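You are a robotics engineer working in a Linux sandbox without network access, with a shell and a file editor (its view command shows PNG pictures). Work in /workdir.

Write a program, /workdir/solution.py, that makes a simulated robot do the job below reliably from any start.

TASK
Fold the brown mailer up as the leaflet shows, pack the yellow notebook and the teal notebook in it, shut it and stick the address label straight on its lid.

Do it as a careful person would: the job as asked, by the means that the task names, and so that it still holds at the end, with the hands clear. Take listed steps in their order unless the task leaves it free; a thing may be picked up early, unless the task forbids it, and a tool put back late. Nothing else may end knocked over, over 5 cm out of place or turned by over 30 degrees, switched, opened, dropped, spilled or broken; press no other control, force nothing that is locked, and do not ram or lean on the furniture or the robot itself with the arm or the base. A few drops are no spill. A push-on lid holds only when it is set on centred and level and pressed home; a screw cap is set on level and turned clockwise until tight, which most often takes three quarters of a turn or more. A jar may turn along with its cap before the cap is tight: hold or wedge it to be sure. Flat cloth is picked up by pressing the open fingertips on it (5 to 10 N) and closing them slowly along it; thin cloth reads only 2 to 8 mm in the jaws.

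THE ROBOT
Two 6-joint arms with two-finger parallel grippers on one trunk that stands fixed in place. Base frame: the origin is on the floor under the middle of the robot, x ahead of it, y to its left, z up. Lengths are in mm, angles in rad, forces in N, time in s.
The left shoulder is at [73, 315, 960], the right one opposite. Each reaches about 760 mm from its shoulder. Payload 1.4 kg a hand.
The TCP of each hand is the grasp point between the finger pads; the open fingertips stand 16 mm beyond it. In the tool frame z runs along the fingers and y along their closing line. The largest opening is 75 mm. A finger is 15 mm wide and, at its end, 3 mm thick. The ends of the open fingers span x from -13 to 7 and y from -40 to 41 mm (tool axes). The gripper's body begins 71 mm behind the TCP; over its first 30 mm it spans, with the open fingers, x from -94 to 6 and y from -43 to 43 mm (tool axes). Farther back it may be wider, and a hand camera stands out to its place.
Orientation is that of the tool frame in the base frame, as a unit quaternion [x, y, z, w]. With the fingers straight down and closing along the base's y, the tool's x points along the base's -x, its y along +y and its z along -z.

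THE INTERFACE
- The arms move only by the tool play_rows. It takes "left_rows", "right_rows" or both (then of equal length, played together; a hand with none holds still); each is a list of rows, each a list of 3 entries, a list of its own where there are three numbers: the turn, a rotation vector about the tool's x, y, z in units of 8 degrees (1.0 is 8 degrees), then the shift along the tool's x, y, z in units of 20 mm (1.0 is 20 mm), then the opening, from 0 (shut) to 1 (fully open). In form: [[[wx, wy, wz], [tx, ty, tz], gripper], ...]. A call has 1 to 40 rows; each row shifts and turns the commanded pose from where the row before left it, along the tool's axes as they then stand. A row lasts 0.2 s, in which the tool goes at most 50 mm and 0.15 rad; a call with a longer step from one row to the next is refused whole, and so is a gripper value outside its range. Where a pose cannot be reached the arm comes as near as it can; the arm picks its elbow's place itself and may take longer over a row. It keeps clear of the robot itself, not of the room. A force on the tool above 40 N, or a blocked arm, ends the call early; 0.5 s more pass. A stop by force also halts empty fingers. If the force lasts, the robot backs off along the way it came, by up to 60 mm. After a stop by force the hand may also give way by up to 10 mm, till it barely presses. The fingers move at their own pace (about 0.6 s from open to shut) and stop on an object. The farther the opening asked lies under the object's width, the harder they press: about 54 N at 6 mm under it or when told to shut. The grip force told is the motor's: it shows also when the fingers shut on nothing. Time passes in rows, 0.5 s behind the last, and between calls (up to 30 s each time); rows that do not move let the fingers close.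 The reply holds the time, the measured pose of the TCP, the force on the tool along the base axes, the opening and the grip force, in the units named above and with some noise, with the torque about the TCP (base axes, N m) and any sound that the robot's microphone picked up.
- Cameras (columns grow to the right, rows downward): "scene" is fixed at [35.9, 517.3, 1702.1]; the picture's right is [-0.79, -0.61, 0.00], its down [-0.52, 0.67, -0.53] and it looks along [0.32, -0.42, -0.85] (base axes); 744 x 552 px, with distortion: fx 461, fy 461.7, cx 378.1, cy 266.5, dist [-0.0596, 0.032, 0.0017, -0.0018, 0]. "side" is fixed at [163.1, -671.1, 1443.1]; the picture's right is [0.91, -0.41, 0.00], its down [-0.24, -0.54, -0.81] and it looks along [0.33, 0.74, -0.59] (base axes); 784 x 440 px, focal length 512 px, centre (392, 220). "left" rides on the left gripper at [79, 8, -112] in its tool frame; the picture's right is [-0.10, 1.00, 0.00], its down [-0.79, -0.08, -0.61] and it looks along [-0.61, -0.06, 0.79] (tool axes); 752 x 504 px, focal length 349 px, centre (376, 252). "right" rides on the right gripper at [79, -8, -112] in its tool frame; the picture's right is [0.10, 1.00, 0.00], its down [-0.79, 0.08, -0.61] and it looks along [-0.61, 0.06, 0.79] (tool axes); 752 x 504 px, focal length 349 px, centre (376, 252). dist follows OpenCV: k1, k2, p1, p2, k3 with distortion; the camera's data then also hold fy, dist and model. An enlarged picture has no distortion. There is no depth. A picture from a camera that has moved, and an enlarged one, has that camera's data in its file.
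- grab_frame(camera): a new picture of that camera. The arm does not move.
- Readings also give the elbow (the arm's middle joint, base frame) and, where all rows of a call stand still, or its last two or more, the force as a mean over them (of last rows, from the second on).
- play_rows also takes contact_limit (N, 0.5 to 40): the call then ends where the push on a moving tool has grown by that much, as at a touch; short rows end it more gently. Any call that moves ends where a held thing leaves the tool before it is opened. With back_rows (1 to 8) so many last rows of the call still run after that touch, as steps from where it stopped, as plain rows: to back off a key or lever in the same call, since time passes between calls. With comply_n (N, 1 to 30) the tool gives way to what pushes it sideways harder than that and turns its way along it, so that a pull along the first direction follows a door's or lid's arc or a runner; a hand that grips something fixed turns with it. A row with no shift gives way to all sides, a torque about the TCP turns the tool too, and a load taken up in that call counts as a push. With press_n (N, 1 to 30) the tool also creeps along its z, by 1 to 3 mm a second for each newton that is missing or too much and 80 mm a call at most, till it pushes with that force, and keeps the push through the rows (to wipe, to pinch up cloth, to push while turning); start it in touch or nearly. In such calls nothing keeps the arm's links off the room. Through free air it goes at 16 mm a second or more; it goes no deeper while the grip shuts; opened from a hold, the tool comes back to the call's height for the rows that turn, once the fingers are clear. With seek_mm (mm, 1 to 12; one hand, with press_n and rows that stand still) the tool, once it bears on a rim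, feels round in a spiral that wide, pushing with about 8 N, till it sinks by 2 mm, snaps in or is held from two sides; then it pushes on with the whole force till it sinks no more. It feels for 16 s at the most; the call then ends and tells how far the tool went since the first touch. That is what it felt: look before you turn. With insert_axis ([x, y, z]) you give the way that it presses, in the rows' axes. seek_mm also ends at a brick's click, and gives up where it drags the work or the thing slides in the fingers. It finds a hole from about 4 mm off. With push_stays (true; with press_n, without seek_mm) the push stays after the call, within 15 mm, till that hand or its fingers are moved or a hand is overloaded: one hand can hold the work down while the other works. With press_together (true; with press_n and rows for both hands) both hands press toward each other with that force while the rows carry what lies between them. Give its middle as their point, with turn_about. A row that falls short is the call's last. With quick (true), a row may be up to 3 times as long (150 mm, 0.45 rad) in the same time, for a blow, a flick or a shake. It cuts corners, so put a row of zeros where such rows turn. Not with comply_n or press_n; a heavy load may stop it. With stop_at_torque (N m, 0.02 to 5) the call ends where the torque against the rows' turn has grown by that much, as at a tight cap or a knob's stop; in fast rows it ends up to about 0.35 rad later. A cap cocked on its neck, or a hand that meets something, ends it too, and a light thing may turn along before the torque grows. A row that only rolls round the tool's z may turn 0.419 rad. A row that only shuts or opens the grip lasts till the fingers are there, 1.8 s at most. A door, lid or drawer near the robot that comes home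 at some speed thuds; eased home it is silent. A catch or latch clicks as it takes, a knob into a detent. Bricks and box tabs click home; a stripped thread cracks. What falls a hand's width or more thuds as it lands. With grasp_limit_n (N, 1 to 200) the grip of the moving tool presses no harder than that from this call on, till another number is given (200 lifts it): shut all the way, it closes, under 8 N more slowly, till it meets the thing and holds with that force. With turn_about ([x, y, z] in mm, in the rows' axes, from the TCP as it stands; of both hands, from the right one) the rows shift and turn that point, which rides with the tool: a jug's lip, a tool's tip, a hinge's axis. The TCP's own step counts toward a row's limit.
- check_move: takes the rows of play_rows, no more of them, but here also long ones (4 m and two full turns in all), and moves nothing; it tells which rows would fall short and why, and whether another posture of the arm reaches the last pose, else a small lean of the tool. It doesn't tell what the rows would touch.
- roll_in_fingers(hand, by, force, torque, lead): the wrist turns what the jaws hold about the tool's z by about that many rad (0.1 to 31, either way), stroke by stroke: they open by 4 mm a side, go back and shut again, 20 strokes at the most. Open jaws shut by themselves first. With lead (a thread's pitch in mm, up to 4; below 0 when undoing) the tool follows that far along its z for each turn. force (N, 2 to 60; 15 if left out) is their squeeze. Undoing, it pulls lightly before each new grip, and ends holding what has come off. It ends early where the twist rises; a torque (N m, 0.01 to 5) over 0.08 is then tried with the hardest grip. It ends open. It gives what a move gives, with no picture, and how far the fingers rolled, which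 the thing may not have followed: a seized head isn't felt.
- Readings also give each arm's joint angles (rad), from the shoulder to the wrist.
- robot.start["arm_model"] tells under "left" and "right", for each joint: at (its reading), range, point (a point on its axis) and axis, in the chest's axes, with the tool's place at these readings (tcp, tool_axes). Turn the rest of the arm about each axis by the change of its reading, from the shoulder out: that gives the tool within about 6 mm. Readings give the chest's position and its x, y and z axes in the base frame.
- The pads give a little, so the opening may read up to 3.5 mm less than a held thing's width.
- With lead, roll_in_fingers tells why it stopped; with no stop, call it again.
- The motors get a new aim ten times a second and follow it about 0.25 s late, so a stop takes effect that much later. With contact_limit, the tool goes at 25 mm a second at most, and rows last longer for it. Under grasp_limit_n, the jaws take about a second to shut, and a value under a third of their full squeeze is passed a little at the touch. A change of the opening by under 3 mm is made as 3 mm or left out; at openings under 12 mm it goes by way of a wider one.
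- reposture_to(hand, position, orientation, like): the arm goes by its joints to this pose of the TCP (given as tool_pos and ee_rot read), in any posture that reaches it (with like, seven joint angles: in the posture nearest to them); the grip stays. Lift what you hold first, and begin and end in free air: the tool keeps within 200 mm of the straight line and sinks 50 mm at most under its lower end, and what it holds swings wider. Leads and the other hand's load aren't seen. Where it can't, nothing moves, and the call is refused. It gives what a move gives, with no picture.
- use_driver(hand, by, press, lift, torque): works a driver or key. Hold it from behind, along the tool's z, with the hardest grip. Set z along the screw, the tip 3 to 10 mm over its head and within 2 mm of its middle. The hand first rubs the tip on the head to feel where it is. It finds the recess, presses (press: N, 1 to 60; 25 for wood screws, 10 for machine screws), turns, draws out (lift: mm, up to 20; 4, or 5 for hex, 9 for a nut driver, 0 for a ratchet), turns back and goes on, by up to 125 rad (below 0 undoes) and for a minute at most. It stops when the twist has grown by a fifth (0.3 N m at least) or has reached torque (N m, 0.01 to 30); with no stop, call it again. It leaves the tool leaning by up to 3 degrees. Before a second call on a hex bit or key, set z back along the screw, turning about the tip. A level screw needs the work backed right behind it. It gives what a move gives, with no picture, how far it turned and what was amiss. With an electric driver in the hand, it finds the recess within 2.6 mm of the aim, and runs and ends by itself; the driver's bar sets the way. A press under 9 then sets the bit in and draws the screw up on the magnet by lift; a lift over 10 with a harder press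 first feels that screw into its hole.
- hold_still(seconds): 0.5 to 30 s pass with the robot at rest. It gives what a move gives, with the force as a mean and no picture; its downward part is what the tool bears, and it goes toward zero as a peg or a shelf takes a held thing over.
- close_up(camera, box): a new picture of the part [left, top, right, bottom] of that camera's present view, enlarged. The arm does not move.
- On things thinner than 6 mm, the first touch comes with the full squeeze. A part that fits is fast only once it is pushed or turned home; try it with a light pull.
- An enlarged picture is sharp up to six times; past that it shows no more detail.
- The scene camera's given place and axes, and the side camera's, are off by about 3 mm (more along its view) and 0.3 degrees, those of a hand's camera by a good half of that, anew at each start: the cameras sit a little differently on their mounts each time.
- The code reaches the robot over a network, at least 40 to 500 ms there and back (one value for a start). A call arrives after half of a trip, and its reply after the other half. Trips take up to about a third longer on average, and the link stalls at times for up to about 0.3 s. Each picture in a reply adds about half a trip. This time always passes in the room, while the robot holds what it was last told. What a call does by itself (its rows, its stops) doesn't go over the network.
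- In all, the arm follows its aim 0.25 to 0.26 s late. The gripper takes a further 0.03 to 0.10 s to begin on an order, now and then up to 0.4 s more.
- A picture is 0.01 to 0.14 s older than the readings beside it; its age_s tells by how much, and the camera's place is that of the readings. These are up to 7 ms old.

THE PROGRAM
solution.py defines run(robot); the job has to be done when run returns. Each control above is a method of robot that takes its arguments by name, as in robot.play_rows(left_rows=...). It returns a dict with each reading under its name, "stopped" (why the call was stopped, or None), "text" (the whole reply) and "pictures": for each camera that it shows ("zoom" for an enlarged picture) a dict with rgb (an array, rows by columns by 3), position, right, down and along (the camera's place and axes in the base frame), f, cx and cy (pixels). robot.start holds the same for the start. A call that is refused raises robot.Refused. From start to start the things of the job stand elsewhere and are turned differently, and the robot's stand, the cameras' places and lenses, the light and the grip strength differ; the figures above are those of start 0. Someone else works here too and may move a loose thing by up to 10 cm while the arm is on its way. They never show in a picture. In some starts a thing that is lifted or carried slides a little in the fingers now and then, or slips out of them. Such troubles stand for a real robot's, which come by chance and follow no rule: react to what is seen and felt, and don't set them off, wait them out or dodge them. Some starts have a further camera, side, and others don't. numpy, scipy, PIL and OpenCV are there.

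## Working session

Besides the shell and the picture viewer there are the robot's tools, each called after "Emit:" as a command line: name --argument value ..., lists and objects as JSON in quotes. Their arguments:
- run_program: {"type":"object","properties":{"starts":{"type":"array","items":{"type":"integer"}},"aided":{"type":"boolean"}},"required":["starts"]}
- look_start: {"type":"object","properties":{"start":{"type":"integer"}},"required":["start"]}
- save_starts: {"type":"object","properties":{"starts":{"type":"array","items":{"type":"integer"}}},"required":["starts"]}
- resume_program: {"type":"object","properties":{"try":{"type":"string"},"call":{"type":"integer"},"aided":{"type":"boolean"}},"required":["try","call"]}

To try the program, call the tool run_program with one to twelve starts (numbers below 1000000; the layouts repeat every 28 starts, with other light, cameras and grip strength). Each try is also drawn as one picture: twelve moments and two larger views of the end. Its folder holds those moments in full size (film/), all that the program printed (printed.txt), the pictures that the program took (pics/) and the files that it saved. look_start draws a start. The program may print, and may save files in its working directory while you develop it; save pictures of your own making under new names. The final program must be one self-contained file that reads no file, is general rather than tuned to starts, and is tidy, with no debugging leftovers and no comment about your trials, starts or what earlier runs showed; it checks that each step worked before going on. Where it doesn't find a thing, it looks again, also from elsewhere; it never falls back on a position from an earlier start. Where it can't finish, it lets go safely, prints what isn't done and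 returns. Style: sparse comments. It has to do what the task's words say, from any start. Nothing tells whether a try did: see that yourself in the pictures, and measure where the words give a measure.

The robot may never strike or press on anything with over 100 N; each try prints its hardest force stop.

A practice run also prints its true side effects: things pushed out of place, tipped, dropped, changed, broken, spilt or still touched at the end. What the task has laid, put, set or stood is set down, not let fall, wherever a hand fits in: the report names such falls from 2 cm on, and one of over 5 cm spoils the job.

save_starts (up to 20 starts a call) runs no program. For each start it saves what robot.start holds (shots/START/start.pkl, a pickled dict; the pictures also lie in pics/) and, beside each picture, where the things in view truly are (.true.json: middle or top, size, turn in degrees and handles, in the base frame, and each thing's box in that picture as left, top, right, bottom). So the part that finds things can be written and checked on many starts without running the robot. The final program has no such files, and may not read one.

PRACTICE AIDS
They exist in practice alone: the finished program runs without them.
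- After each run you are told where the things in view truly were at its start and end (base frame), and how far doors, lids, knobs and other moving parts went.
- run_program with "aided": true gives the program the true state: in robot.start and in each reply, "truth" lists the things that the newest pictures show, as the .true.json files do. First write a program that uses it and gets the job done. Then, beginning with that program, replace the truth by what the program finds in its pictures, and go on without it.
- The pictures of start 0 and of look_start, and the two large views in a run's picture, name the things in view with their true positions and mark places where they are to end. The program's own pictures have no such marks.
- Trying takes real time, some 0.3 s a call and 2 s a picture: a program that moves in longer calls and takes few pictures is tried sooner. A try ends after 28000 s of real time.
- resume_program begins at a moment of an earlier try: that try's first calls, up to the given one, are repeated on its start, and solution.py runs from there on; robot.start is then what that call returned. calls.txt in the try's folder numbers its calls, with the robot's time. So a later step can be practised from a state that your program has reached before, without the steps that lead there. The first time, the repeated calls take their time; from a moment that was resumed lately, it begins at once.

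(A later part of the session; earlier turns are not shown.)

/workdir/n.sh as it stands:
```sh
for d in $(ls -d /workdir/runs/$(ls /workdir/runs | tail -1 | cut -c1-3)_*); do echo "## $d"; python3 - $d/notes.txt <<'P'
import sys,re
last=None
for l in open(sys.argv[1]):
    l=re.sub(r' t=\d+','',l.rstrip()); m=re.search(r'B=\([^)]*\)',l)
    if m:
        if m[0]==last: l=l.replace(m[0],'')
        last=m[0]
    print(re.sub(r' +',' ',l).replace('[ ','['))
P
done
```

Emit:
resume_program --try "060_start19" --call 359 --aided true

```text
start 19: the program ran to its end; ended at 926 s after 23 calls; force stops 0; side effects: none; picture: runs/061_start19/film.png
truly, at the start (base frame, mm): brown mailer middle [400.0, 119.0, 761.0], turned 163.0 degrees; yellow notebook middle [401.0, 386.0, 815.0], turned 180.0 degrees; brown mailer inside top [399.0, 116.0, 763.0], turned 163.0 degrees; teal notebook middle [405.0, 330.0, 815.0], turned 180.0 degrees; address label middle [278.0, -277.0, 835.0], turned -113.0 degrees; brown mailer right front ear middle [309.0, 237.0, 761.0], turned to -0.0 degrees (shut 90.0, open 0.0); brown mailer right lid wing middle [249.0, -16.0, 761.0], turned to 0.0 degrees (shut 90.0, open 0.0); brown mailer right back ear middle [258.0, 74.0, 761.0], turned to 0.0 degrees (shut 90.0, open 0.0); brown mailer right outer wall middle [283.0, 156.0, 761.0], turned to 0.0 degrees (shut 90.0, open 0.0); brown mailer lid middle [349.0, -44.0, 761.0], turned to -0.0 degrees (shut 90.0, open 0.0); brown mailer right wall top middle [257.0, 164.0, 761.0], turned to 0.0 degrees (shut 90.0, open 0.0); brown mailer right inner wall middle [232.0, 172.0, 761.0], turned to 0.0 degrees (shut 90.0, open 0.0); brown mailer back wall middle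 [374.0, 37.0, 761.0], turned to -0.0 degrees (shut 90.0, open 0.0); brown mailer front wall middle [426.0, 202.0, 761.0], turned to 0.0 degrees (shut 90.0, open 0.0); sample holder middle [403.0, 358.0, 776.0], turned -85.0 degrees; brown mailer tuck flap middle [325.0, -122.0, 761.0], turned to -0.0 degrees (shut 90.0, open 0.0)
truly, at the end (base frame, mm): brown mailer middle [399.0, 0.0, 761.0], turned -90.0 degrees; yellow notebook middle [413.0, -5.0, 774.0], turned 0.0 degrees; brown mailer inside top [403.0, 0.0, 763.0], turned -90.0 degrees; teal notebook middle [412.0, -7.0, 767.0], turned 0.0 degrees; address label middle [278.0, -277.0, 835.0], turned -113.0 degrees; brown mailer tuck flap middle [433.0, -1.0, 937.0], turned to 69.4 degrees (shut 90.0, open 0.0); brown mailer lid middle [457.0, 0.0, 870.0], turned to 4.0 degrees (shut 90.0, open 0.0); brown mailer right lid wing middle [440.0, -87.0, 872.0], turned to 91.1 degrees (shut 90.0, open 0.0); brown mailer left lid wing middle [440.0, 86.0, 872.0], turned to 91.8 degrees (shut 90.0, open 0.0); brown mailer right wall top middle [399.0, -96.0, 810.0], turned to 86.6 degrees (shut 90.0, open 0.0); brown mailer back wall middle [461.0, 0.0, 786.0], turned to 89.9 degrees (shut 90.0, open 0.0); brown mailer left wall top middle [399.0, 95.0, 810.0], turned to 86.3 degrees (shut 90.0, open 0.0); brown mailer right inner wall middle [399.0, -92.0, 786.0], turned to 92.5 degrees (shut 90.0, open 0.0); brown mailer right outer wall middle [399.0, -99.0, 786.0], turned to 89.4 degrees (shut 90.0, open 0.0); brown mailer front wall middle [336.0, -1.0, 785.0], turned to 90.4 degrees (shut 90.0, open 0.0); brown mailer left inner wall middle [399.0, 91.0, 786.0], turned to 92.9 degrees (shut 90.0, open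 0.0)
truly, parts that move: brown mailer right front ear turns from 90 (shut) to 0 (open) degrees: -0 at the start, -0 to -0 on the way, -0 at the end; brown mailer right lid wing turns from 90 (shut) to 0 (open) degrees: 0 at the start, -0.2 to 152.9 on the way, 91.1 at the end; brown mailer right back ear turns from 90 (shut) to 0 (open) degrees: 0 at the start, 0 to 0 on the way, 0 at the end; brown mailer right outer wall turns from 90 (shut) to 0 (open) degrees: 0 at the start, 0 to 89.4 on the way, 89.4 at the end; brown mailer lid turns from 90 (shut) to 0 (open) degrees: -0 at the start, -3.5 to 8 on the way, 4 at the end; brown mailer right wall top turns from 90 (shut) to 0 (open) degrees: 0 at the start, 0 to 86.6 on the way, 86.6 at the end; brown mailer right inner wall turns from 90 (shut) to 0 (open) degrees: 0 at the start, 0 to 92.5 on the way, 92.5 at the end; brown mailer back wall turns from 90 (shut) to 0 (open) degrees: -0 at the start, -0 to 90.5 on the way, 89.9 at the end
```

```bash
cd /workdir && sh n.sh; tail -15 runs/061_start19/printed.txt
```

```text
## /workdir/runs/061_start19
== fold_tuck
resync right [-3.6 -1.2 -4.7]
gripped #363 B=(399.6,0.3,-89.4) lid=4 tuck=3 |r e=[-1.1 3.8 -2.1] F=[0.8 -0.8 1.2] w=2
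twisted #364 lid=-4 back=87 tuck=87 |r e=[1.3 3.8 1.4] F=[0.6 -1.5 -0.1] w=2
resync left [0.7 0.4 -0.4]
done 45s #373 B=(399.5,0.2,-89.2) lid=4 back=90 tuck=48
== nip_tuck
arc #375 lid=8 tuck=127 |r e=[-0.3 -7.2 -8.4] F=[-0.7 1.1 -6.3] w=34
wiped #376 B=(399.6,0.4,-89.6) lid=5 tuck=74 |r e=[0.5 -1.7 -8.8] F=[0.3 -0.5 0.1] w=37
nipped #378 B=(402.1,0.9,-89.4) lid=1 tuck=78 |r e=[0.2 -4.2 -7.7] F=[-0.2 0.5 -0.4] w=37
Traceback (most recent call last):
 File "solution.py", line 1575, in run
 print('==',step); t=time.time(); eval('job.'+step+('' if '(' in step else '()')); done.append(step)
 ~~~~^^^^^^^^^^^^^^^^^^^^^^^^^^^^^^^^^^^^^^^^^^^
 File "<string>", line 1, in <module>
 File "solution.py", line 1443, in nip_tuck
 assert self.angles['tuck'] > 95 #DEV
 ^^^^^^^^^^^^^^^^^^^^^^^^
AssertionError
```

```bash
cd /workdir && cat runs/061_start19/calls.txt | tail -25 | cut -c1-200; python lg.py 061 373 380 right; cat lg.py; ls runs/061_start19 runs/061_start19/pics | tail -30
```

```text
358 864.3 s close_up
359 865.7 s hold_still
360 869.5 s play_rows
361 870.6 s play_rows
362 872.6 s play_rows
363 874.7 s play_rows
364 881.3 s play_rows
365 883.4 s play_rows
366 884.6 s play_rows
367 886.1 s play_rows
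368 888.9 s play_rows
369 895.2 s play_rows
370 896.4 s play_rows
371 896.6 s close_up
372 897.0 s close_up
373 898.3 s hold_still
374 901.4 s play_rows
375 906.5 s play_rows
376 909.2 s play_rows
377 911.5 s play_rows
378 921.3 s hold_still
379 923.5 s play_rows
380 925.5 s play_rows
381 925.7 s close_up
382 926.1 s close_up
374 11 [  9.8  42.5 238.1] F [-0.5  0.   1.4] w 36.0 {}
375 22 [  9.7  33.8 148.3] F [ 0.9 -5.7  4.6] w 33.5 {'lid': 8, 'tuck': 127}
376 7 [ 10.5  41.  122. ] F [ 0.1 -0.6  1.2] w 37.2 {'lid': 5, 'tuck': 74}
377 8 [ 10.5  50.1 121.5] F [ 1.7 -3.9 -0.3] w 37.2 {'lid': 1, 'tuck': 78}
379 7 [  7.1  35.1 135.1] F [ 1.   1.9 -3.1] w 56.2 {'lid': 4, 'tuck': 69}
380 6 [  7.6  33.1 200.2] F [ 0.7 -3.3 -2.3] w 59.1 {}
"""lg.py run# a b hand [tipy]: per call tip position in the blank frame"""
import sys,glob,pickle,numpy as np
sys.argv,args=sys.argv[:1],sys.argv[1:]
from off import *
d=sorted(glob.glob(f'runs/{args[0]}*'))[-1]; L=pickle.load(open(d+'/log.pkl','rb'))
ck=sorted(glob.glob(d+'/ck_*.pkl'),key=lambda f:int(f[:-4].split('_')[-1]))[-1]
job,n,truth,done=thaw(open(ck,'rb').read(),None); n0=int(open(d+'/solution.py').read().count('zzzz'))
import re,base64
st=re.search(r"STATE='(.*)'",open(d+'/solution.py').read())[1]
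n0=thaw(base64.b64decode(st),None)[1] if st else 0
a=job.rig[args[3]]; tip=np.array([0,float(args[4]) if len(args)>4 else 0,16]); T={}; old={}
for i,(name,k,r) in enumerate(L):
    for t in r.get('truth',[]): T[t['name']]=t
    if a.hand+'_joint angles' in r: a.update(r)
    if int(args[1])<=i+n0<=int(args[2]) and name=='play_rows':
        B,A=true_state({**truth,**T},{t['name'] for t in r.get('truth',[])}); B=job.G@B
        print(i+n0,len(k.get(a.hand+'_rows',[])),apply(inv(B)@a.true(),tip),'F',a.force@B[:3,:3],'w',a.width,{k:round(v) for k,v in A.items() if abs(v-old.get(k,v))>.9}); old=A
runs/061_start19:
calls.txt
ck_21_373.pkl
film
film.png
log.pkl
notes.txt
pics
printed.txt
shots.pkl
solution.py

runs/061_start19/pics:
425_zoom.json
425_zoom.png
426_zoom.json
426_zoom.png
436_zoom.json
436_zoom.png
437_zoom.json
437_zoom.png
```

View /workdir/runs/061_start19/film.png

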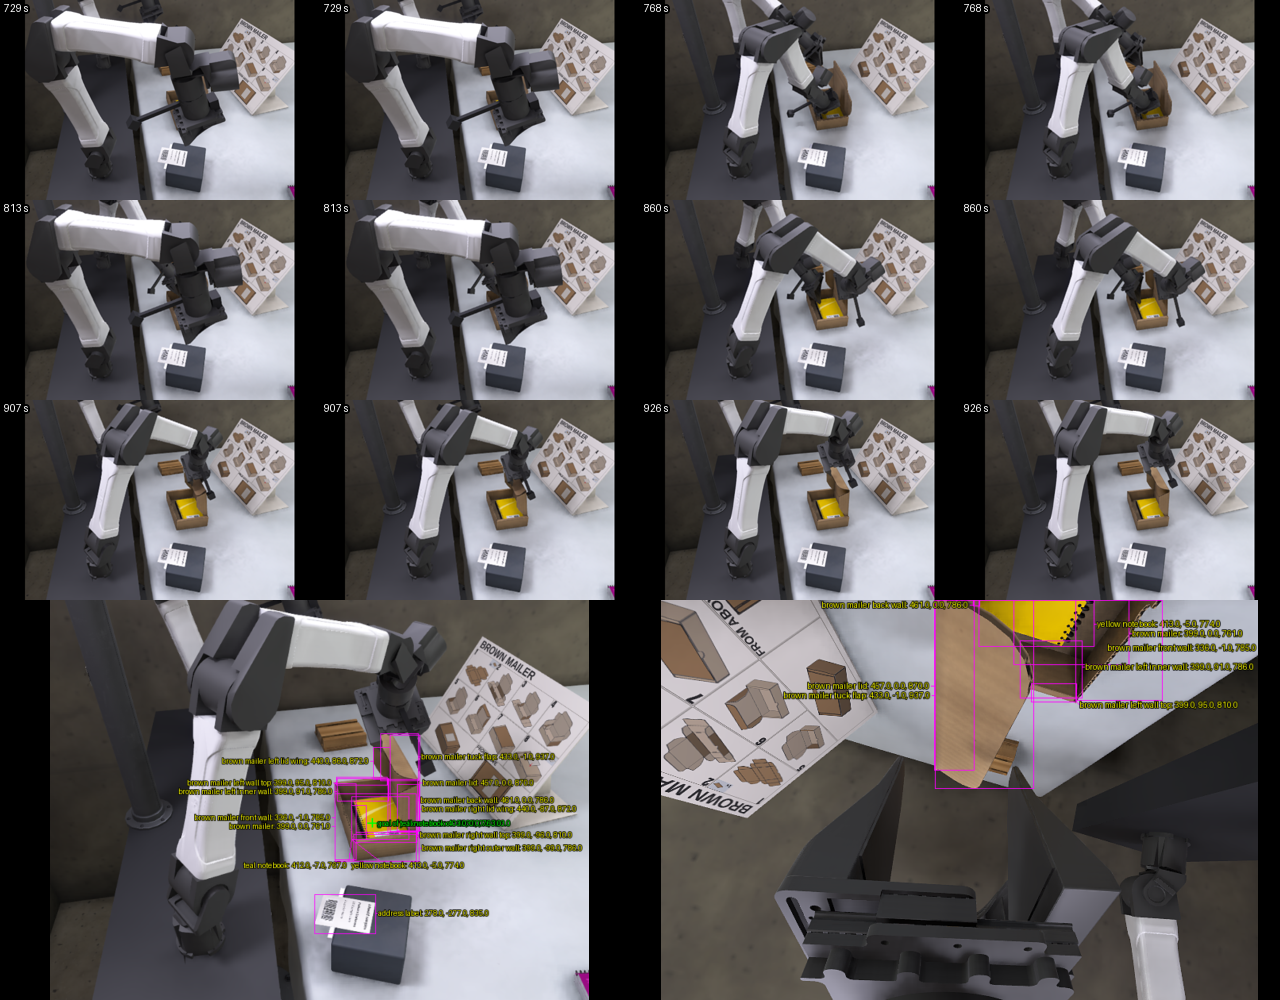

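```bash
cd /workdir && cat runs/059*/notes.txt | cut -c1-200 | head -40; grep -n "def nip_tuck" -A26 runs/059*/solution.py | cut -c1-220; cat solid.py
```

```text
== pinch_tuck
arc #367 t=869 B=(400.2,0.5,-89.0) lid=8 tuck=114 |r e=[ 4.4 -8.7 -9.7] F=[-0.2  0.9 -6.4] w=39
wipe -17 #368 t=870 B=(400.2,0.5,-89.0) lid=9 back=91 tuck=130 |r e=[  6.8  -5.4 -15.3] F=[ 0.6 -0.6 -4.5] w=34
wipe -30 #369 t=872 B=(400.3,0.2,-89.1) tuck=132 |r e=[  7.2  -5.7 -15.8] F=[ 0.7 -1.1 -3.5] w=33
wipe -42 #370 t=873 B=(400.3,0.2,-89.1)  |r e=[  7.1  -5.4 -14.5] F=[ 0.5 -1.2 -3.9] w=33
pinched #372 t=876 B=(371.0,-4.3,-88.2) lid=6 tuck=172 |r e=[  9.7  -9.3 -16.7] F=[ 0.3 -0.6  0.2] w=8
lid 30 #373 t=878 B=(372.3,-3.4,-88.0) lid=22 |r e=[ 10.  -12.4 -14.8] F=[-1.6  1.9 -4.2] w=8
lid 46 #374 t=880 B=(376.1,-1.2,-87.5 z763 t1) lid=37 topR=96 innerR=84 |r e=[ 7.1 -5.3 -6.4] F=[-5.9  8.7 -9.4] w=8
lid 61 #375 t=882 B=(423.8,19.6,-86.4 z792 t28) wingR=71 wingL=72 |r e=[-8.5 10.8 38.2] F=[-3.7  4.2 -7.7] w=8
done 73s #383 t=901 B=(374.8,3.6,-88.1) wingR=61 lid=19 topR=95 tuck=104 wingL=62 topL=95
== shut
lid 25 #386 t=908 B=(374.5,3.6,-88.0) lid=27 |r e=[ 5.  -1.9 -5.7] F=[ 0.  -0.9 -0.9] w=0
lid 36 #387 t=910 B=(372.2,2.9,-89.7) lid=34 |r e=[ 4.9  2.3 -3.4] F=[-0.1 -1.3 -1.5] w=0
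lid 47 #388 t=911 B=(332.6,3.5,-107.7) lid=26 |r e=[ 6.2 -2.8 -7. ] F=[ 0.1 -0.7 -0.6] w=0
lid 58 #389 t=913 B=(332.6,3.5,-107.7) lid=34 |r e=[ 4.6  6.7 -1. ] F=[-0.5 -1.6 -2. ] w=0
lid 70 #390 t=915 B=(305.0,13.3,-112.1) lid=26 |r e=[2.5 4.3 0.9] F=[-0.3 -0.9 -2.3] w=0
lid 81 #391 t=917 B=(292.8,19.2,-118.0) lid=25 |r e=[ 5.3  5.  -0.7] F=[-0.7 -1.  -1.8] w=0
lid 92 #392 t=918 B=(288.6,22.3,-119.1)  |r e=[ 2.3 10.4  6.8] F=[-1.4 -0.8 -5. ] w=0
press 5 #395 t=921 B=(288.6,22.3,-119.1)  |r e=[ 2.9 10.   5.7] F=[-1.3 -0.8 -7.4] w=0
press 10 #396 t=923 B=(288.6,22.3,-119.1) lid=26 |r e=[ 2.6 10.4  5.8] F=[ -1.2  -0.7 -12.8] w=0
off #398 t=936 B=(281.8,23.7,-121.9) lid=20 innerL=84 |r e=[ 0.1 -0.2 -0.2] F=[-0.1 -0.2 -0.8] w=0
later #401 t=957 B=(281.8,23.7,-121.9) 
done 68s #402 t=959 B=(281.8,23.7,-121.9) 


class Solid:
    """A convex body: its faces, and points along its edges."""

    def __init__(self, corners, step=9.0):
        corners = np.asarray(corners, float)
        hull = ConvexHull(corners)
        self.corners = corners[hull.vertices]
        self.faces = np.unique(np.round(hull.equations, 4), axis=0)
        points = [self.corners]
        for i, (tri, near) in enumerate(zip(hull.simplices, hull.neighbors)):
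            for k, j in enumerate(near):
                if j > i and hull.equations[i, :3] @ hull.equations[j, :3] < 0.999:
                    a, b = corners[np.delete(tri, k)]
                    points.append(np.linspace(a, b, int(np.linalg.norm(b - a) / step) + 2)[1:-1])
        self.points = np.vstack(points)
        self.centre = (corners.min(0) + corners.max(0)) / 2
        self.radius = np.linalg.norm(corners - self.centre, axis=1).max()

    def distance(self, P):
        return (P @ self.faces[:, :3].T + self.faces[:, 3]).max(-1)


def block(xs, ys, zs, step=14.0):
    return Solid([(x, y, z) for x in xs for y in ys for z in zs], step)


def drum(a, b, r):
    a, b = np.array(a, float), np.array(b, float)
    u = unit(np.cross(b - a, [0.3, 0.5, 0.8]))
    v = np.cross(unit(b - a), u)
    return Solid([p + r * (u * np.cos(t) + v * np.sin(t)) for p in (a, b) for t in np.arange(10) * np.pi / 5], 25)


def _finger(s):
    cuts = [(16, -6, 3.0), (-12, -31, 6.5), (-45, -64, 20.5), (-56, -93, 23.5), (-70, -93, 23.5)]
    return [Solid([(x, s * y, z) for z, x0, t in pair for x in (x0, 6.5) for y in (0, t)], 5 + 3 * i)
            for i, pair in enumerate(zip(cuts, cuts[1:]))]


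FINGERS = {s: _finger(s) for s in (1, -1)}
PALM = [block((-94, 6.5), (-43, 43), (-92, -64)), drum((-44, 0, -92), (-44, 0, -200), 31), block((-94, -70), (-15, 15), (-111, -92))]
CAMERA = {s: [block((70, 101), (8 * s - 13, 8 * s + 13), (-139, -106)), block((-16, 72), (8 * s - 6, 8 * s + 6), (-131, -119))] for s in (1, -1)}
WRIST = [drum((280, 0, 250), (358, 0, 250), 36), drum((265, -38, 324), (265, 38, 324), 36), block((265, 345), (-32, 32), (260, 345), 25)]
FOREARM = block((10, 250), (-32, 32), (285, 358), 25)
UPPER_ARM = [block((-15, 55), (-35, 35), (0, 264), 40), drum((20, -64, 264), (20, 64, 264), 58), drum((20, -55, 0), (20, 55, 0), 60)]


def hand_solids(arm, T, opening, q=None, whole=False):
    """The hand at true pose T, with its wrist and forearm, as (solid, pose) pairs."""
    parts = [(f, T @ pose(None, [0, s * 37.5 * opening, 0])) for s in (1, -1) for f in FINGERS[s]]
    parts += [(p, T) for p in PALM + CAMERA[arm.s]]
    links = arm.links(arm.ik(T)[0] if q is None else q)
    at = pose(None, arm.base)
    parts += [(w, links[3] @ at) for w in WRIST] + [(FOREARM, links[2] @ at)]
    return parts + [(u, links[1] @ at) for u in UPPER_ARM if whole]


def gap(first, second, far=40.0):
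    """About the least distance between two sets of (solid, pose); far if it is more than that."""
    if not first or not second:
        return far
    ca, cb = (np.array([T[:3, :3] @ s.centre + T[:3, 3] for s, T in parts]) for parts in (first, second))
    apart = np.linalg.norm(ca[:, None] - cb, axis=2) - np.add.outer([s.radius for s, _ in first], [s.radius for s, _ in second])
    for k in np.argsort(apart, axis=None):
        i, j = divmod(k, len(second))
        if apart[i, j] >= far:
            break
        (a, A), (b, B) = first[i], second[j]
        D = inv(B) @ A
        far = min(far, b.distance(apply(D, a.points)).min(), a.distance(apply(inv(D), b.points)).min())
    return far


def lowest(parts):
    return min((s.corners @ T[2, :3]).min() + T[2, 3] for s, T in parts)


CARD = {k: Solid([p + d * Z for p in v[3] for d in (-1.5, 1.5)], 6) for k, v in PANELS.items()}


def card_solids(B, angles, skip=()):
    return [(CARD[k], T) for k, T in panel_poses(B, angles).items() if k not in skip]


STAND = [(block((-100, 160), (-420, 420), (833, 893), 30), np.eye(4))]
```

```bash
cd /workdir && cat arm.py plan.py
```

```text
class Arm(Chain):
    """An arm with a model of how its true pose differs from its readings."""
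    MASS = np.array([0, 1.47, 0.98, 0.47, 0.4, 0.65])
    CENTRES = np.array([[0, 0, 0], [20, 0, 132], [142, 0, 318], [285, 0, 270], [265, 0, 240], [262, 0, 175.]])
    FLEX = np.radians([0, 0.07, 0.08, 0.38, 0.9, 0])
    PLAY = np.radians([0.135, 0.02, 0, 0, 0, 0.035])
    STIFF = np.array([80, 80, 80, 10, 10, 10.])
    DRAG = np.radians([0.17, 0.35, 0.25, 0.15, 0.2, 0.22])
    tip, strength, unsure = TIP, 0.826, True  #DEV
    SIGMA = np.r_[np.radians([1.2, 1, 1, 2.5, 2.5, 2.5, 1.2, 1.2, 0.01]), 6, 6, 4, np.radians([0.15] * 3), 2, 2, 2]

    def __init__(self, hand, reading):
        super().__init__(hand)
        self.hand = hand
        self.errors = np.zeros(18)
        self.way = np.zeros(6)
        self.q, self.strength = None, 1.0
        self.update(reading)
        self.cmd, self.grip, self.push, self.lead = self.read.copy(), 1.0, np.zeros(3), np.zeros(6)
        self.goal, self.load, self.tip, self.unsure = None, [], TIP, False
        s = self.s
        self.mount = pose(aim([-0.6087, -0.0609 * s, 0.7911], [-0.0995 * s, 0.995, 0]), [79.1, 7.9 * s, -112.5])

    def update(self, reading):
        h = self.hand
        q = np.delete(reading[h + '_joint angles'], 2)
        self.read = self.fk(q)
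        self.width, self.force = reading[h + '_gripper_width'], np.array(reading[h + '_wrist_force'])
        if self.width < 1 and reading[h + '_grasp_force'] > 30:
            self.strength = reading[h + '_grasp_force'] / 54
        if self.q is not None:
            self.way = np.clip(self.way + (q - self.q) / 0.003, -1, 1)
        self.q = q

    def sag(self, q):
        links = np.array(self.links(q))
        R, t = links[:, :3, :3], links[:, :3, 3]
        at = np.einsum('nij,nj->ni', R, self.points) + t
        centres = np.einsum('nij,nj->ni', R, self.base + self.CENTRES) + t
        mass = np.cumsum(self.MASS[::-1])[::-1]
        moment = np.cumsum((centres * self.MASS[:, None])[::-1], 0)[::-1] - mass[:, None] * at
        return self.FLEX * 9.81e-3 * (np.cross(moment, -Z) * np.einsum('nij,nj->ni', R, self.axes)).sum(1)

    def stand(self, errors):
        return nudge(pose(None, self.base), errors[6:12]) @ pose(None, -self.base)

    def loaded(self):
        return self.q + self.sag(self.q) - self.PLAY * self.way

    def true(self, q=None, errors=None):
        """The tool's true pose for loaded joint angles (the present ones if none are given)."""
        e = self.errors if errors is None else errors
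        return self.stand(e) @ self.fk((self.loaded() if q is None else q) + e[:6])

    def bent(self):
        """The tool's true pose while it bears on something."""
        return self.true(self.loaded() - self.FLEX * self.STIFF * (self.ik(self.cmd)[0] - self.q - self.DRAG * self.way))

    def camera(self, q=None, errors=None):
        return nudge(self.true(q, errors) @ self.mount, (self.errors if errors is None else errors)[12:])

    def joints_for(self, T):
        q = self.ik(inv(self.stand(self.errors)) @ T)[0] - self.errors[:6]
        return q - self.sag(q)

    def command(self, q, push, lead):
        """The pose to command so that the joints come to q while the fingertips push with a force."""
        q = q + self.DRAG * lead
        if push.any():
            links = self.links(q)
            tip = apply(links[-1] @ self.tool, self.tip)
            torque = [np.cross(T[:3, :3] @ a, tip - apply(T, p)) @ push / 1000 for T, a, p in zip(links, self.axes, self.points)]
            q = q + (1 / self.STIFF + self.FLEX) * torque
        return self.fk(q)

    def slack(self, T):
        T = inv(self.stand(self.errors)) @ T
        q, over = self.ik(T)
        q = q - self.errors[:6]
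        return min(np.min(q - self.LO), np.min(self.HI - q), q[2] - 0.55, -over / 100 + 0.5)


class Rig:
    """Moves both arms along paths of true poses."""
    clicks = 0  #DEV

    def __init__(self, robot):
        self.robot, self.reply, self.clicks = robot, robot.start, 0
        self.arms = {h: Arm(h, robot.start) for h in HANDS}

    def __getitem__(self, hand):
        return self.arms[hand]

    def send(self, aims, **options):
        """aims: per hand, one (commanded pose, opening) for each row. False if the move was stopped."""
        while all(aims.values()):
            rows = {}
            for h, seq in aims.items():
                arm, rows[h + '_rows'] = self[h], []
                for T, g in seq[:40]:
                    D = inv(arm.cmd) @ T
                    rows[h + '_rows'].append([(rotvec(D[:3, :3]) / np.radians(8)).tolist(), (D[:3, 3] / 20).tolist(), float(g)])
                    arm.cmd, arm.grip = T, g
            idle = {h: arm.read for h, arm in self.arms.items() if h not in aims}
            self.take(self.robot.play_rows(**rows, **options))
            stop = self.reply['stopped']
            if not stop:
                aims = {h: seq[40:] for h, seq in aims.items()}
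                continue
            told = {h: (arm.cmd, arm.grip) for h, arm in self.arms.items()}
            for h, arm in self.arms.items():
                arm.cmd, arm.unsure = idle.get(h, arm.read).copy(), arm.unsure or h in aims
            row = re.search(r'row (\d+)', stop)
            if row and 'left the tool' in stop and not any(arm.load for arm in self.arms.values()):
                aims = self.resumed({h: seq[min(int(row[1]), len(seq)) - 1:] for h, seq in aims.items()}, told)
                continue
            for arm in self.arms.values():
                arm.goal, arm.push = None, np.zeros(3)
            return False
        return True

    def resumed(self, rest, told):
        """A stop sets both hands' commands to where they are; these aims lead back and go on."""
        count, steps = len(next(iter(rest.values()))), 1
        rest = {h: rest.get(h, [told[h]] * count) for h in HANDS}
        for h, arm in self.arms.items():
            D = inv(arm.cmd) @ rest[h][0][0]
            steps = max(steps, int(max(np.linalg.norm(D[:3, 3]) / 25, np.linalg.norm(rotvec(D[:3, :3])) / 0.1)) + 1)
        return {h: [(blend(self[h].cmd, seq[0][0], k / steps), seq[0][1]) for k in range(1, steps)] + seq for h, seq in rest.items()}

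    def take(self, reply):
        self.reply = reply
        self.clicks += str(reply.get('heard')).count('click')
        for arm in self.arms.values():
            arm.update(reply)

    def drive(self, plans, rest=0, **options):
        """plans: per hand, one (joint angles, opening, push) for each row."""
        aims = {}
        for h, plan in plans.items():
            arm, aims[h] = self[h], []
            before = arm.q
            for q, opening, push in plan:
                arm.lead = np.clip(arm.lead + (q - before) / 0.003, -1, 1)
                aims[h].append((arm.command(q, push, arm.lead), opening))
                before, arm.push = q, push
            aims[h] += aims[h][-1:] * rest
        return self.send(aims, **options)

    def follow(self, paths, step=12.0, turn=0.1, rest=0, **options):
        """paths: per hand, equally many stations (true pose[, opening[, push]]); the way between them is straight."""
        now = {h: (self[h].true() if self[h].goal is None else self[h].goal, self[h].grip, self[h].push) for h in paths}
        plans = {h: [] for h in paths}
        for stations in zip(*paths.values()):
            goal = {}
            for h, s in zip(paths, stations):
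                s = (s if isinstance(s, tuple) else (s,)) + (None, None)
                goal[h] = tuple(old if new is None else np.asarray(new, float) for old, new in zip(now[h], s))
            n = 1
            for h in paths:
                D = inv(now[h][0]) @ goal[h][0]
                n = max(n, np.linalg.norm(D[:3, 3]) / step, np.linalg.norm(rotvec(D[:3, :3])) / turn,
                        np.linalg.norm((goal[h][2] - now[h][2]) / [1.4, 1.4, 3.5]))
            n = int(np.ceil(n - 1e-3))
            for h in paths:
                (A, ga, fa), (B, gb, fb) = now[h], goal[h]
                plans[h] += [(self[h].joints_for(blend(A, B, s)), ga + (gb - ga) * s, fa + (fb - fa) * s) for s in np.arange(1, n + 1) / n]
            now = goal
        for h in paths:
            self[h].goal = now[h][0]
        return self.drive(plans, rest, **options)

    def go(self, hand, *stations, **options):
        return self.follow({hand: stations}, **options)

    def swing(self, goals, rest=0):
        """Through free air by the joints; goals: per hand, (true pose, opening)."""
        ends = {h: (self[h].ik(self[h].cmd)[0], self[h].joints_for(T)) for h, (T, _) in goals.items()}
        n = 1
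        for h, (a, b) in ends.items():
            self[h].goal = goals[h][0]
            way = [self[h].fk(a + (b - a) * s) for s in np.linspace(0, 1, 9)]
            for A, B in zip(way, way[1:]):
                D = inv(A) @ B
                n = max(n, int(np.ceil(8 * max(np.linalg.norm(D[:3, 3]) / 34, np.linalg.norm(rotvec(D[:3, :3])) / 0.125))))
        return self.drive({h: [(a + (b - a) * k / n, goals[h][1], np.zeros(3)) for k in range(1, n + 1)] for h, (a, b) in ends.items()}, rest)

    def jaws(self, hand, opening, **options):
        return self.send({hand: [(self[hand].cmd, opening)]}, **options)

    def wait(self, seconds):
        self.take(self.robot.hold_still(seconds=seconds))


TABLE = 760.0
RANDOM = np.random.default_rng(1)


class Stuck(Exception):
    pass


def other(hand):
    return HANDS[hand == 'left']


def optimise(score, lo, hi, tries=120, enough=np.inf):
    """Random search for the best score within bounds."""
    lo, hi = np.array(lo, float), np.array(hi, float)
    best = (score((lo + hi) / 2), (lo + hi) / 2)
    for k in range(2 * tries):
        if best[0] >= enough:
            break
        if k < tries:
            x = lo + (hi - lo) * RANDOM.random(len(lo))
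        else:
            x = np.clip(best[1] + (hi - lo) * RANDOM.normal(size=len(lo)) * 0.15 * (2.1 - k / tries), lo, hi)
        best = max(best, (score(x), x), key=lambda pair: pair[0])
    return best


class Mover(Rig):
    """A rig that knows what stands around it and finds free ways."""

    def __init__(self, robot):
        super().__init__(robot)
        self.things = {'stand': STAND}

    def body(self, hand, q=None, opening=None):
        arm = self[hand]
        q = arm.q if q is None else q
        q = q + arm.sag(q)
        T = arm.true(q)
        return hand_solids(arm, T, arm.grip if opening is None else opening, q + arm.errors[:6], True) + [(s, T @ P) for s, P in arm.load]

    def around(self, hand, skip=()):
        return [part for name, parts in self.things.items() if name not in skip for part in parts] + self.body(other(hand))

    def room(self, hand, q, opening, around, far=30.0):
        parts = self.body(hand, q, opening)
        moving = parts[:17] + parts[20:]
        return min(gap(moving, around, far), gap(parts[:13], parts[17:20], far), lowest(moving) - TABLE)

    def way_to(self, hand, T, opening, margin=14.0):
        """Joint angles along a free way from here to T, or None."""
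        arm, around = self[hand], self.around(hand)
        ends = [arm.q, arm.joints_for(T)]
        near = [min(margin, self.room(hand, q, opening, around) - 1) for q in ends]
        reach = np.array([450, 400, 300, 200, 180, 100])

        def free(a, b):
            n = int(np.abs(b - a) @ reach / 22) + 1
            for k in sorted(range(1, n + 1), key=lambda k: -(k & -k)):
                q = a + (b - a) * k / n
                need = min([margin] + [m + np.abs(q - e) @ reach / 12 for m, e in zip(near, ends)])
                if self.room(hand, q, opening, around, margin) < need:
                    return False
            return True

        if free(*ends):
            return ends
        trees = [[[q]] for q in ends]
        for k in range(700):
            mine, theirs = trees[k % 2], trees[1 - k % 2]
            way = mine[RANDOM.integers(len(mine))]
            lift = pose(None, (RANDOM.normal(size=3) * 0.5 + Z) * RANDOM.uniform(20, 150))
            q = arm.ik(lift @ arm.fk(way[-1]))[0] + RANDOM.normal(size=6) * RANDOM.choice([0, 20, 60]) / reach
            q = np.clip(q + (ends[1 - k % 2] - q) * RANDOM.random(6) * (k % 3 == 2), arm.LO + 0.1, arm.HI - 0.1)
            if q[2] < 0.45 or abs(arm.fk(q)[1, 3]) > 500 or not free(way[-1], q):
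                continue
            mine.append(way + [q])
            for rest in sorted(theirs, key=lambda w: np.abs(w[-1] - q) @ reach)[:3]:
                if free(q, rest[-1]):
                    way = (mine[-1] + rest[::-1])[::-1 if k % 2 else 1]
                    for i in range(len(way) - 2, 0, -1):
                        if free(way[i - 1], way[i + 1]):
                            del way[i]
                    return way

    def travel(self, hand, T, opening=None, rest=1, pace=1.0):
        arm = self[hand]
        opening = arm.grip if opening is None else opening
        way = self.way_to(hand, T, max(opening, arm.grip)) or self.way_to(hand, T, opening, 6.0)
        if way is None:
            raise Stuck(f'the {hand} hand finds no free way')
        plan = []
        for a, b in zip(way, way[1:]):
            poses = [arm.fk(a + (b - a) * s) for s in np.linspace(0, 1, 9)]
            steps = [inv(A) @ B for A, B in zip(poses, poses[1:])]
            n = int(8 / pace * max(max(np.linalg.norm(D[:3, 3]) / 34, np.linalg.norm(rotvec(D[:3, :3])) / 0.12) for D in steps)) + 1
            plan += [(a + (b - a) * min(k / n, 1), opening, np.zeros(3)) for k in range(1, n + 2)]
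        arm.goal = T
        if not self.drive({hand: plan}, 4 if arm.unsure else max(rest - 1, 0)):
            return False
        if arm.unsure:  # after a stop, the command shows only in where the arm comes to rest in free air
            print('resync', hand, (arm.fk(arm.q + arm.DRAG * arm.way) - arm.cmd)[:3, 3])  #DEV
            arm.cmd, arm.unsure = arm.fk(arm.q + arm.DRAG * arm.way), False
            return self.drive({hand: plan[-1:]}, rest)
        return True

    def bodies(self, hand, station=None):
        """The arm as it truly stands at a station (or now), and as it is commanded there."""
        arm = self[hand]
        if station is None:
            return self.body(hand), hand_solids(arm, arm.cmd, arm.grip, whole=True)
        T, opening, push = station
        q = arm.joints_for(T)
        return self.body(hand, q, opening), hand_solids(arm, arm.command(q, push, 0), opening, whole=True)

    def clearance(self, hand, station, mate, card, far=20.0):
        """The least of the room around the hand and its reach to spare (both about in mm)."""
        far = min(far, 100 * self[hand].slack(station[0]))
        if far < 0:
            return far - 30
        real, told = self.bodies(hand, station)
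        things = [part for name, parts in self.things.items() if name != 'mailer' for part in parts]
        for first, second in ((real[:17] + real[20:], things + mate[0]), (told[:19], mate[1][:19]), (told[:17], STAND), (told[:13], told[17:20])):
            far = min(far, gap(first, second, max(far, 1)))
        far = min(far, 5 + 2 * gap(real[:17], card, max(far / 2 - 2.5, 1)))
        twist = np.linalg.norm(rotvec(real[8][1][:3, :3].T @ told[8][1][:3, :3]))
        return min(far, lowest(real[8:17]) - TABLE + 5, 200 * (0.42 - twist))

    def fit(self, hand, make, best, spread):
        """make(*numbers) gives (station, the other arm, card to keep clear of) for moments of a move. Finds numbers near the best that leave room."""
        best, spread, top = np.array(best, float), np.array(spread, float), [-np.inf]

        def score(x):
            cost, room = 3 * np.linalg.norm((x - best) / np.maximum(spread, 1e-9)), 20
            for moment in make(*x):
                room = min(room, self.clearance(hand, *moment, max(room, 1)))
                if room - cost < top[0]:
                    break
            top[0] = max(top[0], room - cost)
            return room - cost

        mark, x = optimise(score, best - spread, best + spread, enough=17.5)
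        room = min(self.clearance(hand, *moment) for moment in make(*x))
        print('fit', hand, x, round(room, 1))  #DEV
        return mark if room > 5 else -np.inf, x

    def choose(self, hand, make, best, spread):
        mark, x = self.fit(hand, make, best, spread)
        if mark == -np.inf:
            raise Stuck(f'there is no room for the {hand} hand')
        return x

    def either(self, make, best, spread, hands=HANDS):
        """Like choose, for a move of one hand alone; make gives (station, card). Parks the other hand and returns the better one too."""
        found = {}
        for h in hands:
            mate = self.bodies(other(h), (self.home(other(h)), 1, 0 * Z))
            found[h] = self.fit(h, lambda *x: [(s, mate, card) for s, card in make(*x)], best, spread)
            if found[h][0] >= 17.5:
                break
        hand = max(found, key=lambda h: found[h][0])
        if found[hand][0] == -np.inf:
            raise Stuck('there is no room for a hand')
        self.park(other(hand))
        return hand, found[hand][1]

    def home(self, hand):
        return pose(aim([0.3, 0, -1], -X), [290, 370 * self[hand].s, 1010])

    def park(self, hand):
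        if np.abs(self[hand].true() - self.home(hand)).max() > 15:
            self.travel(hand, self.home(hand))
```

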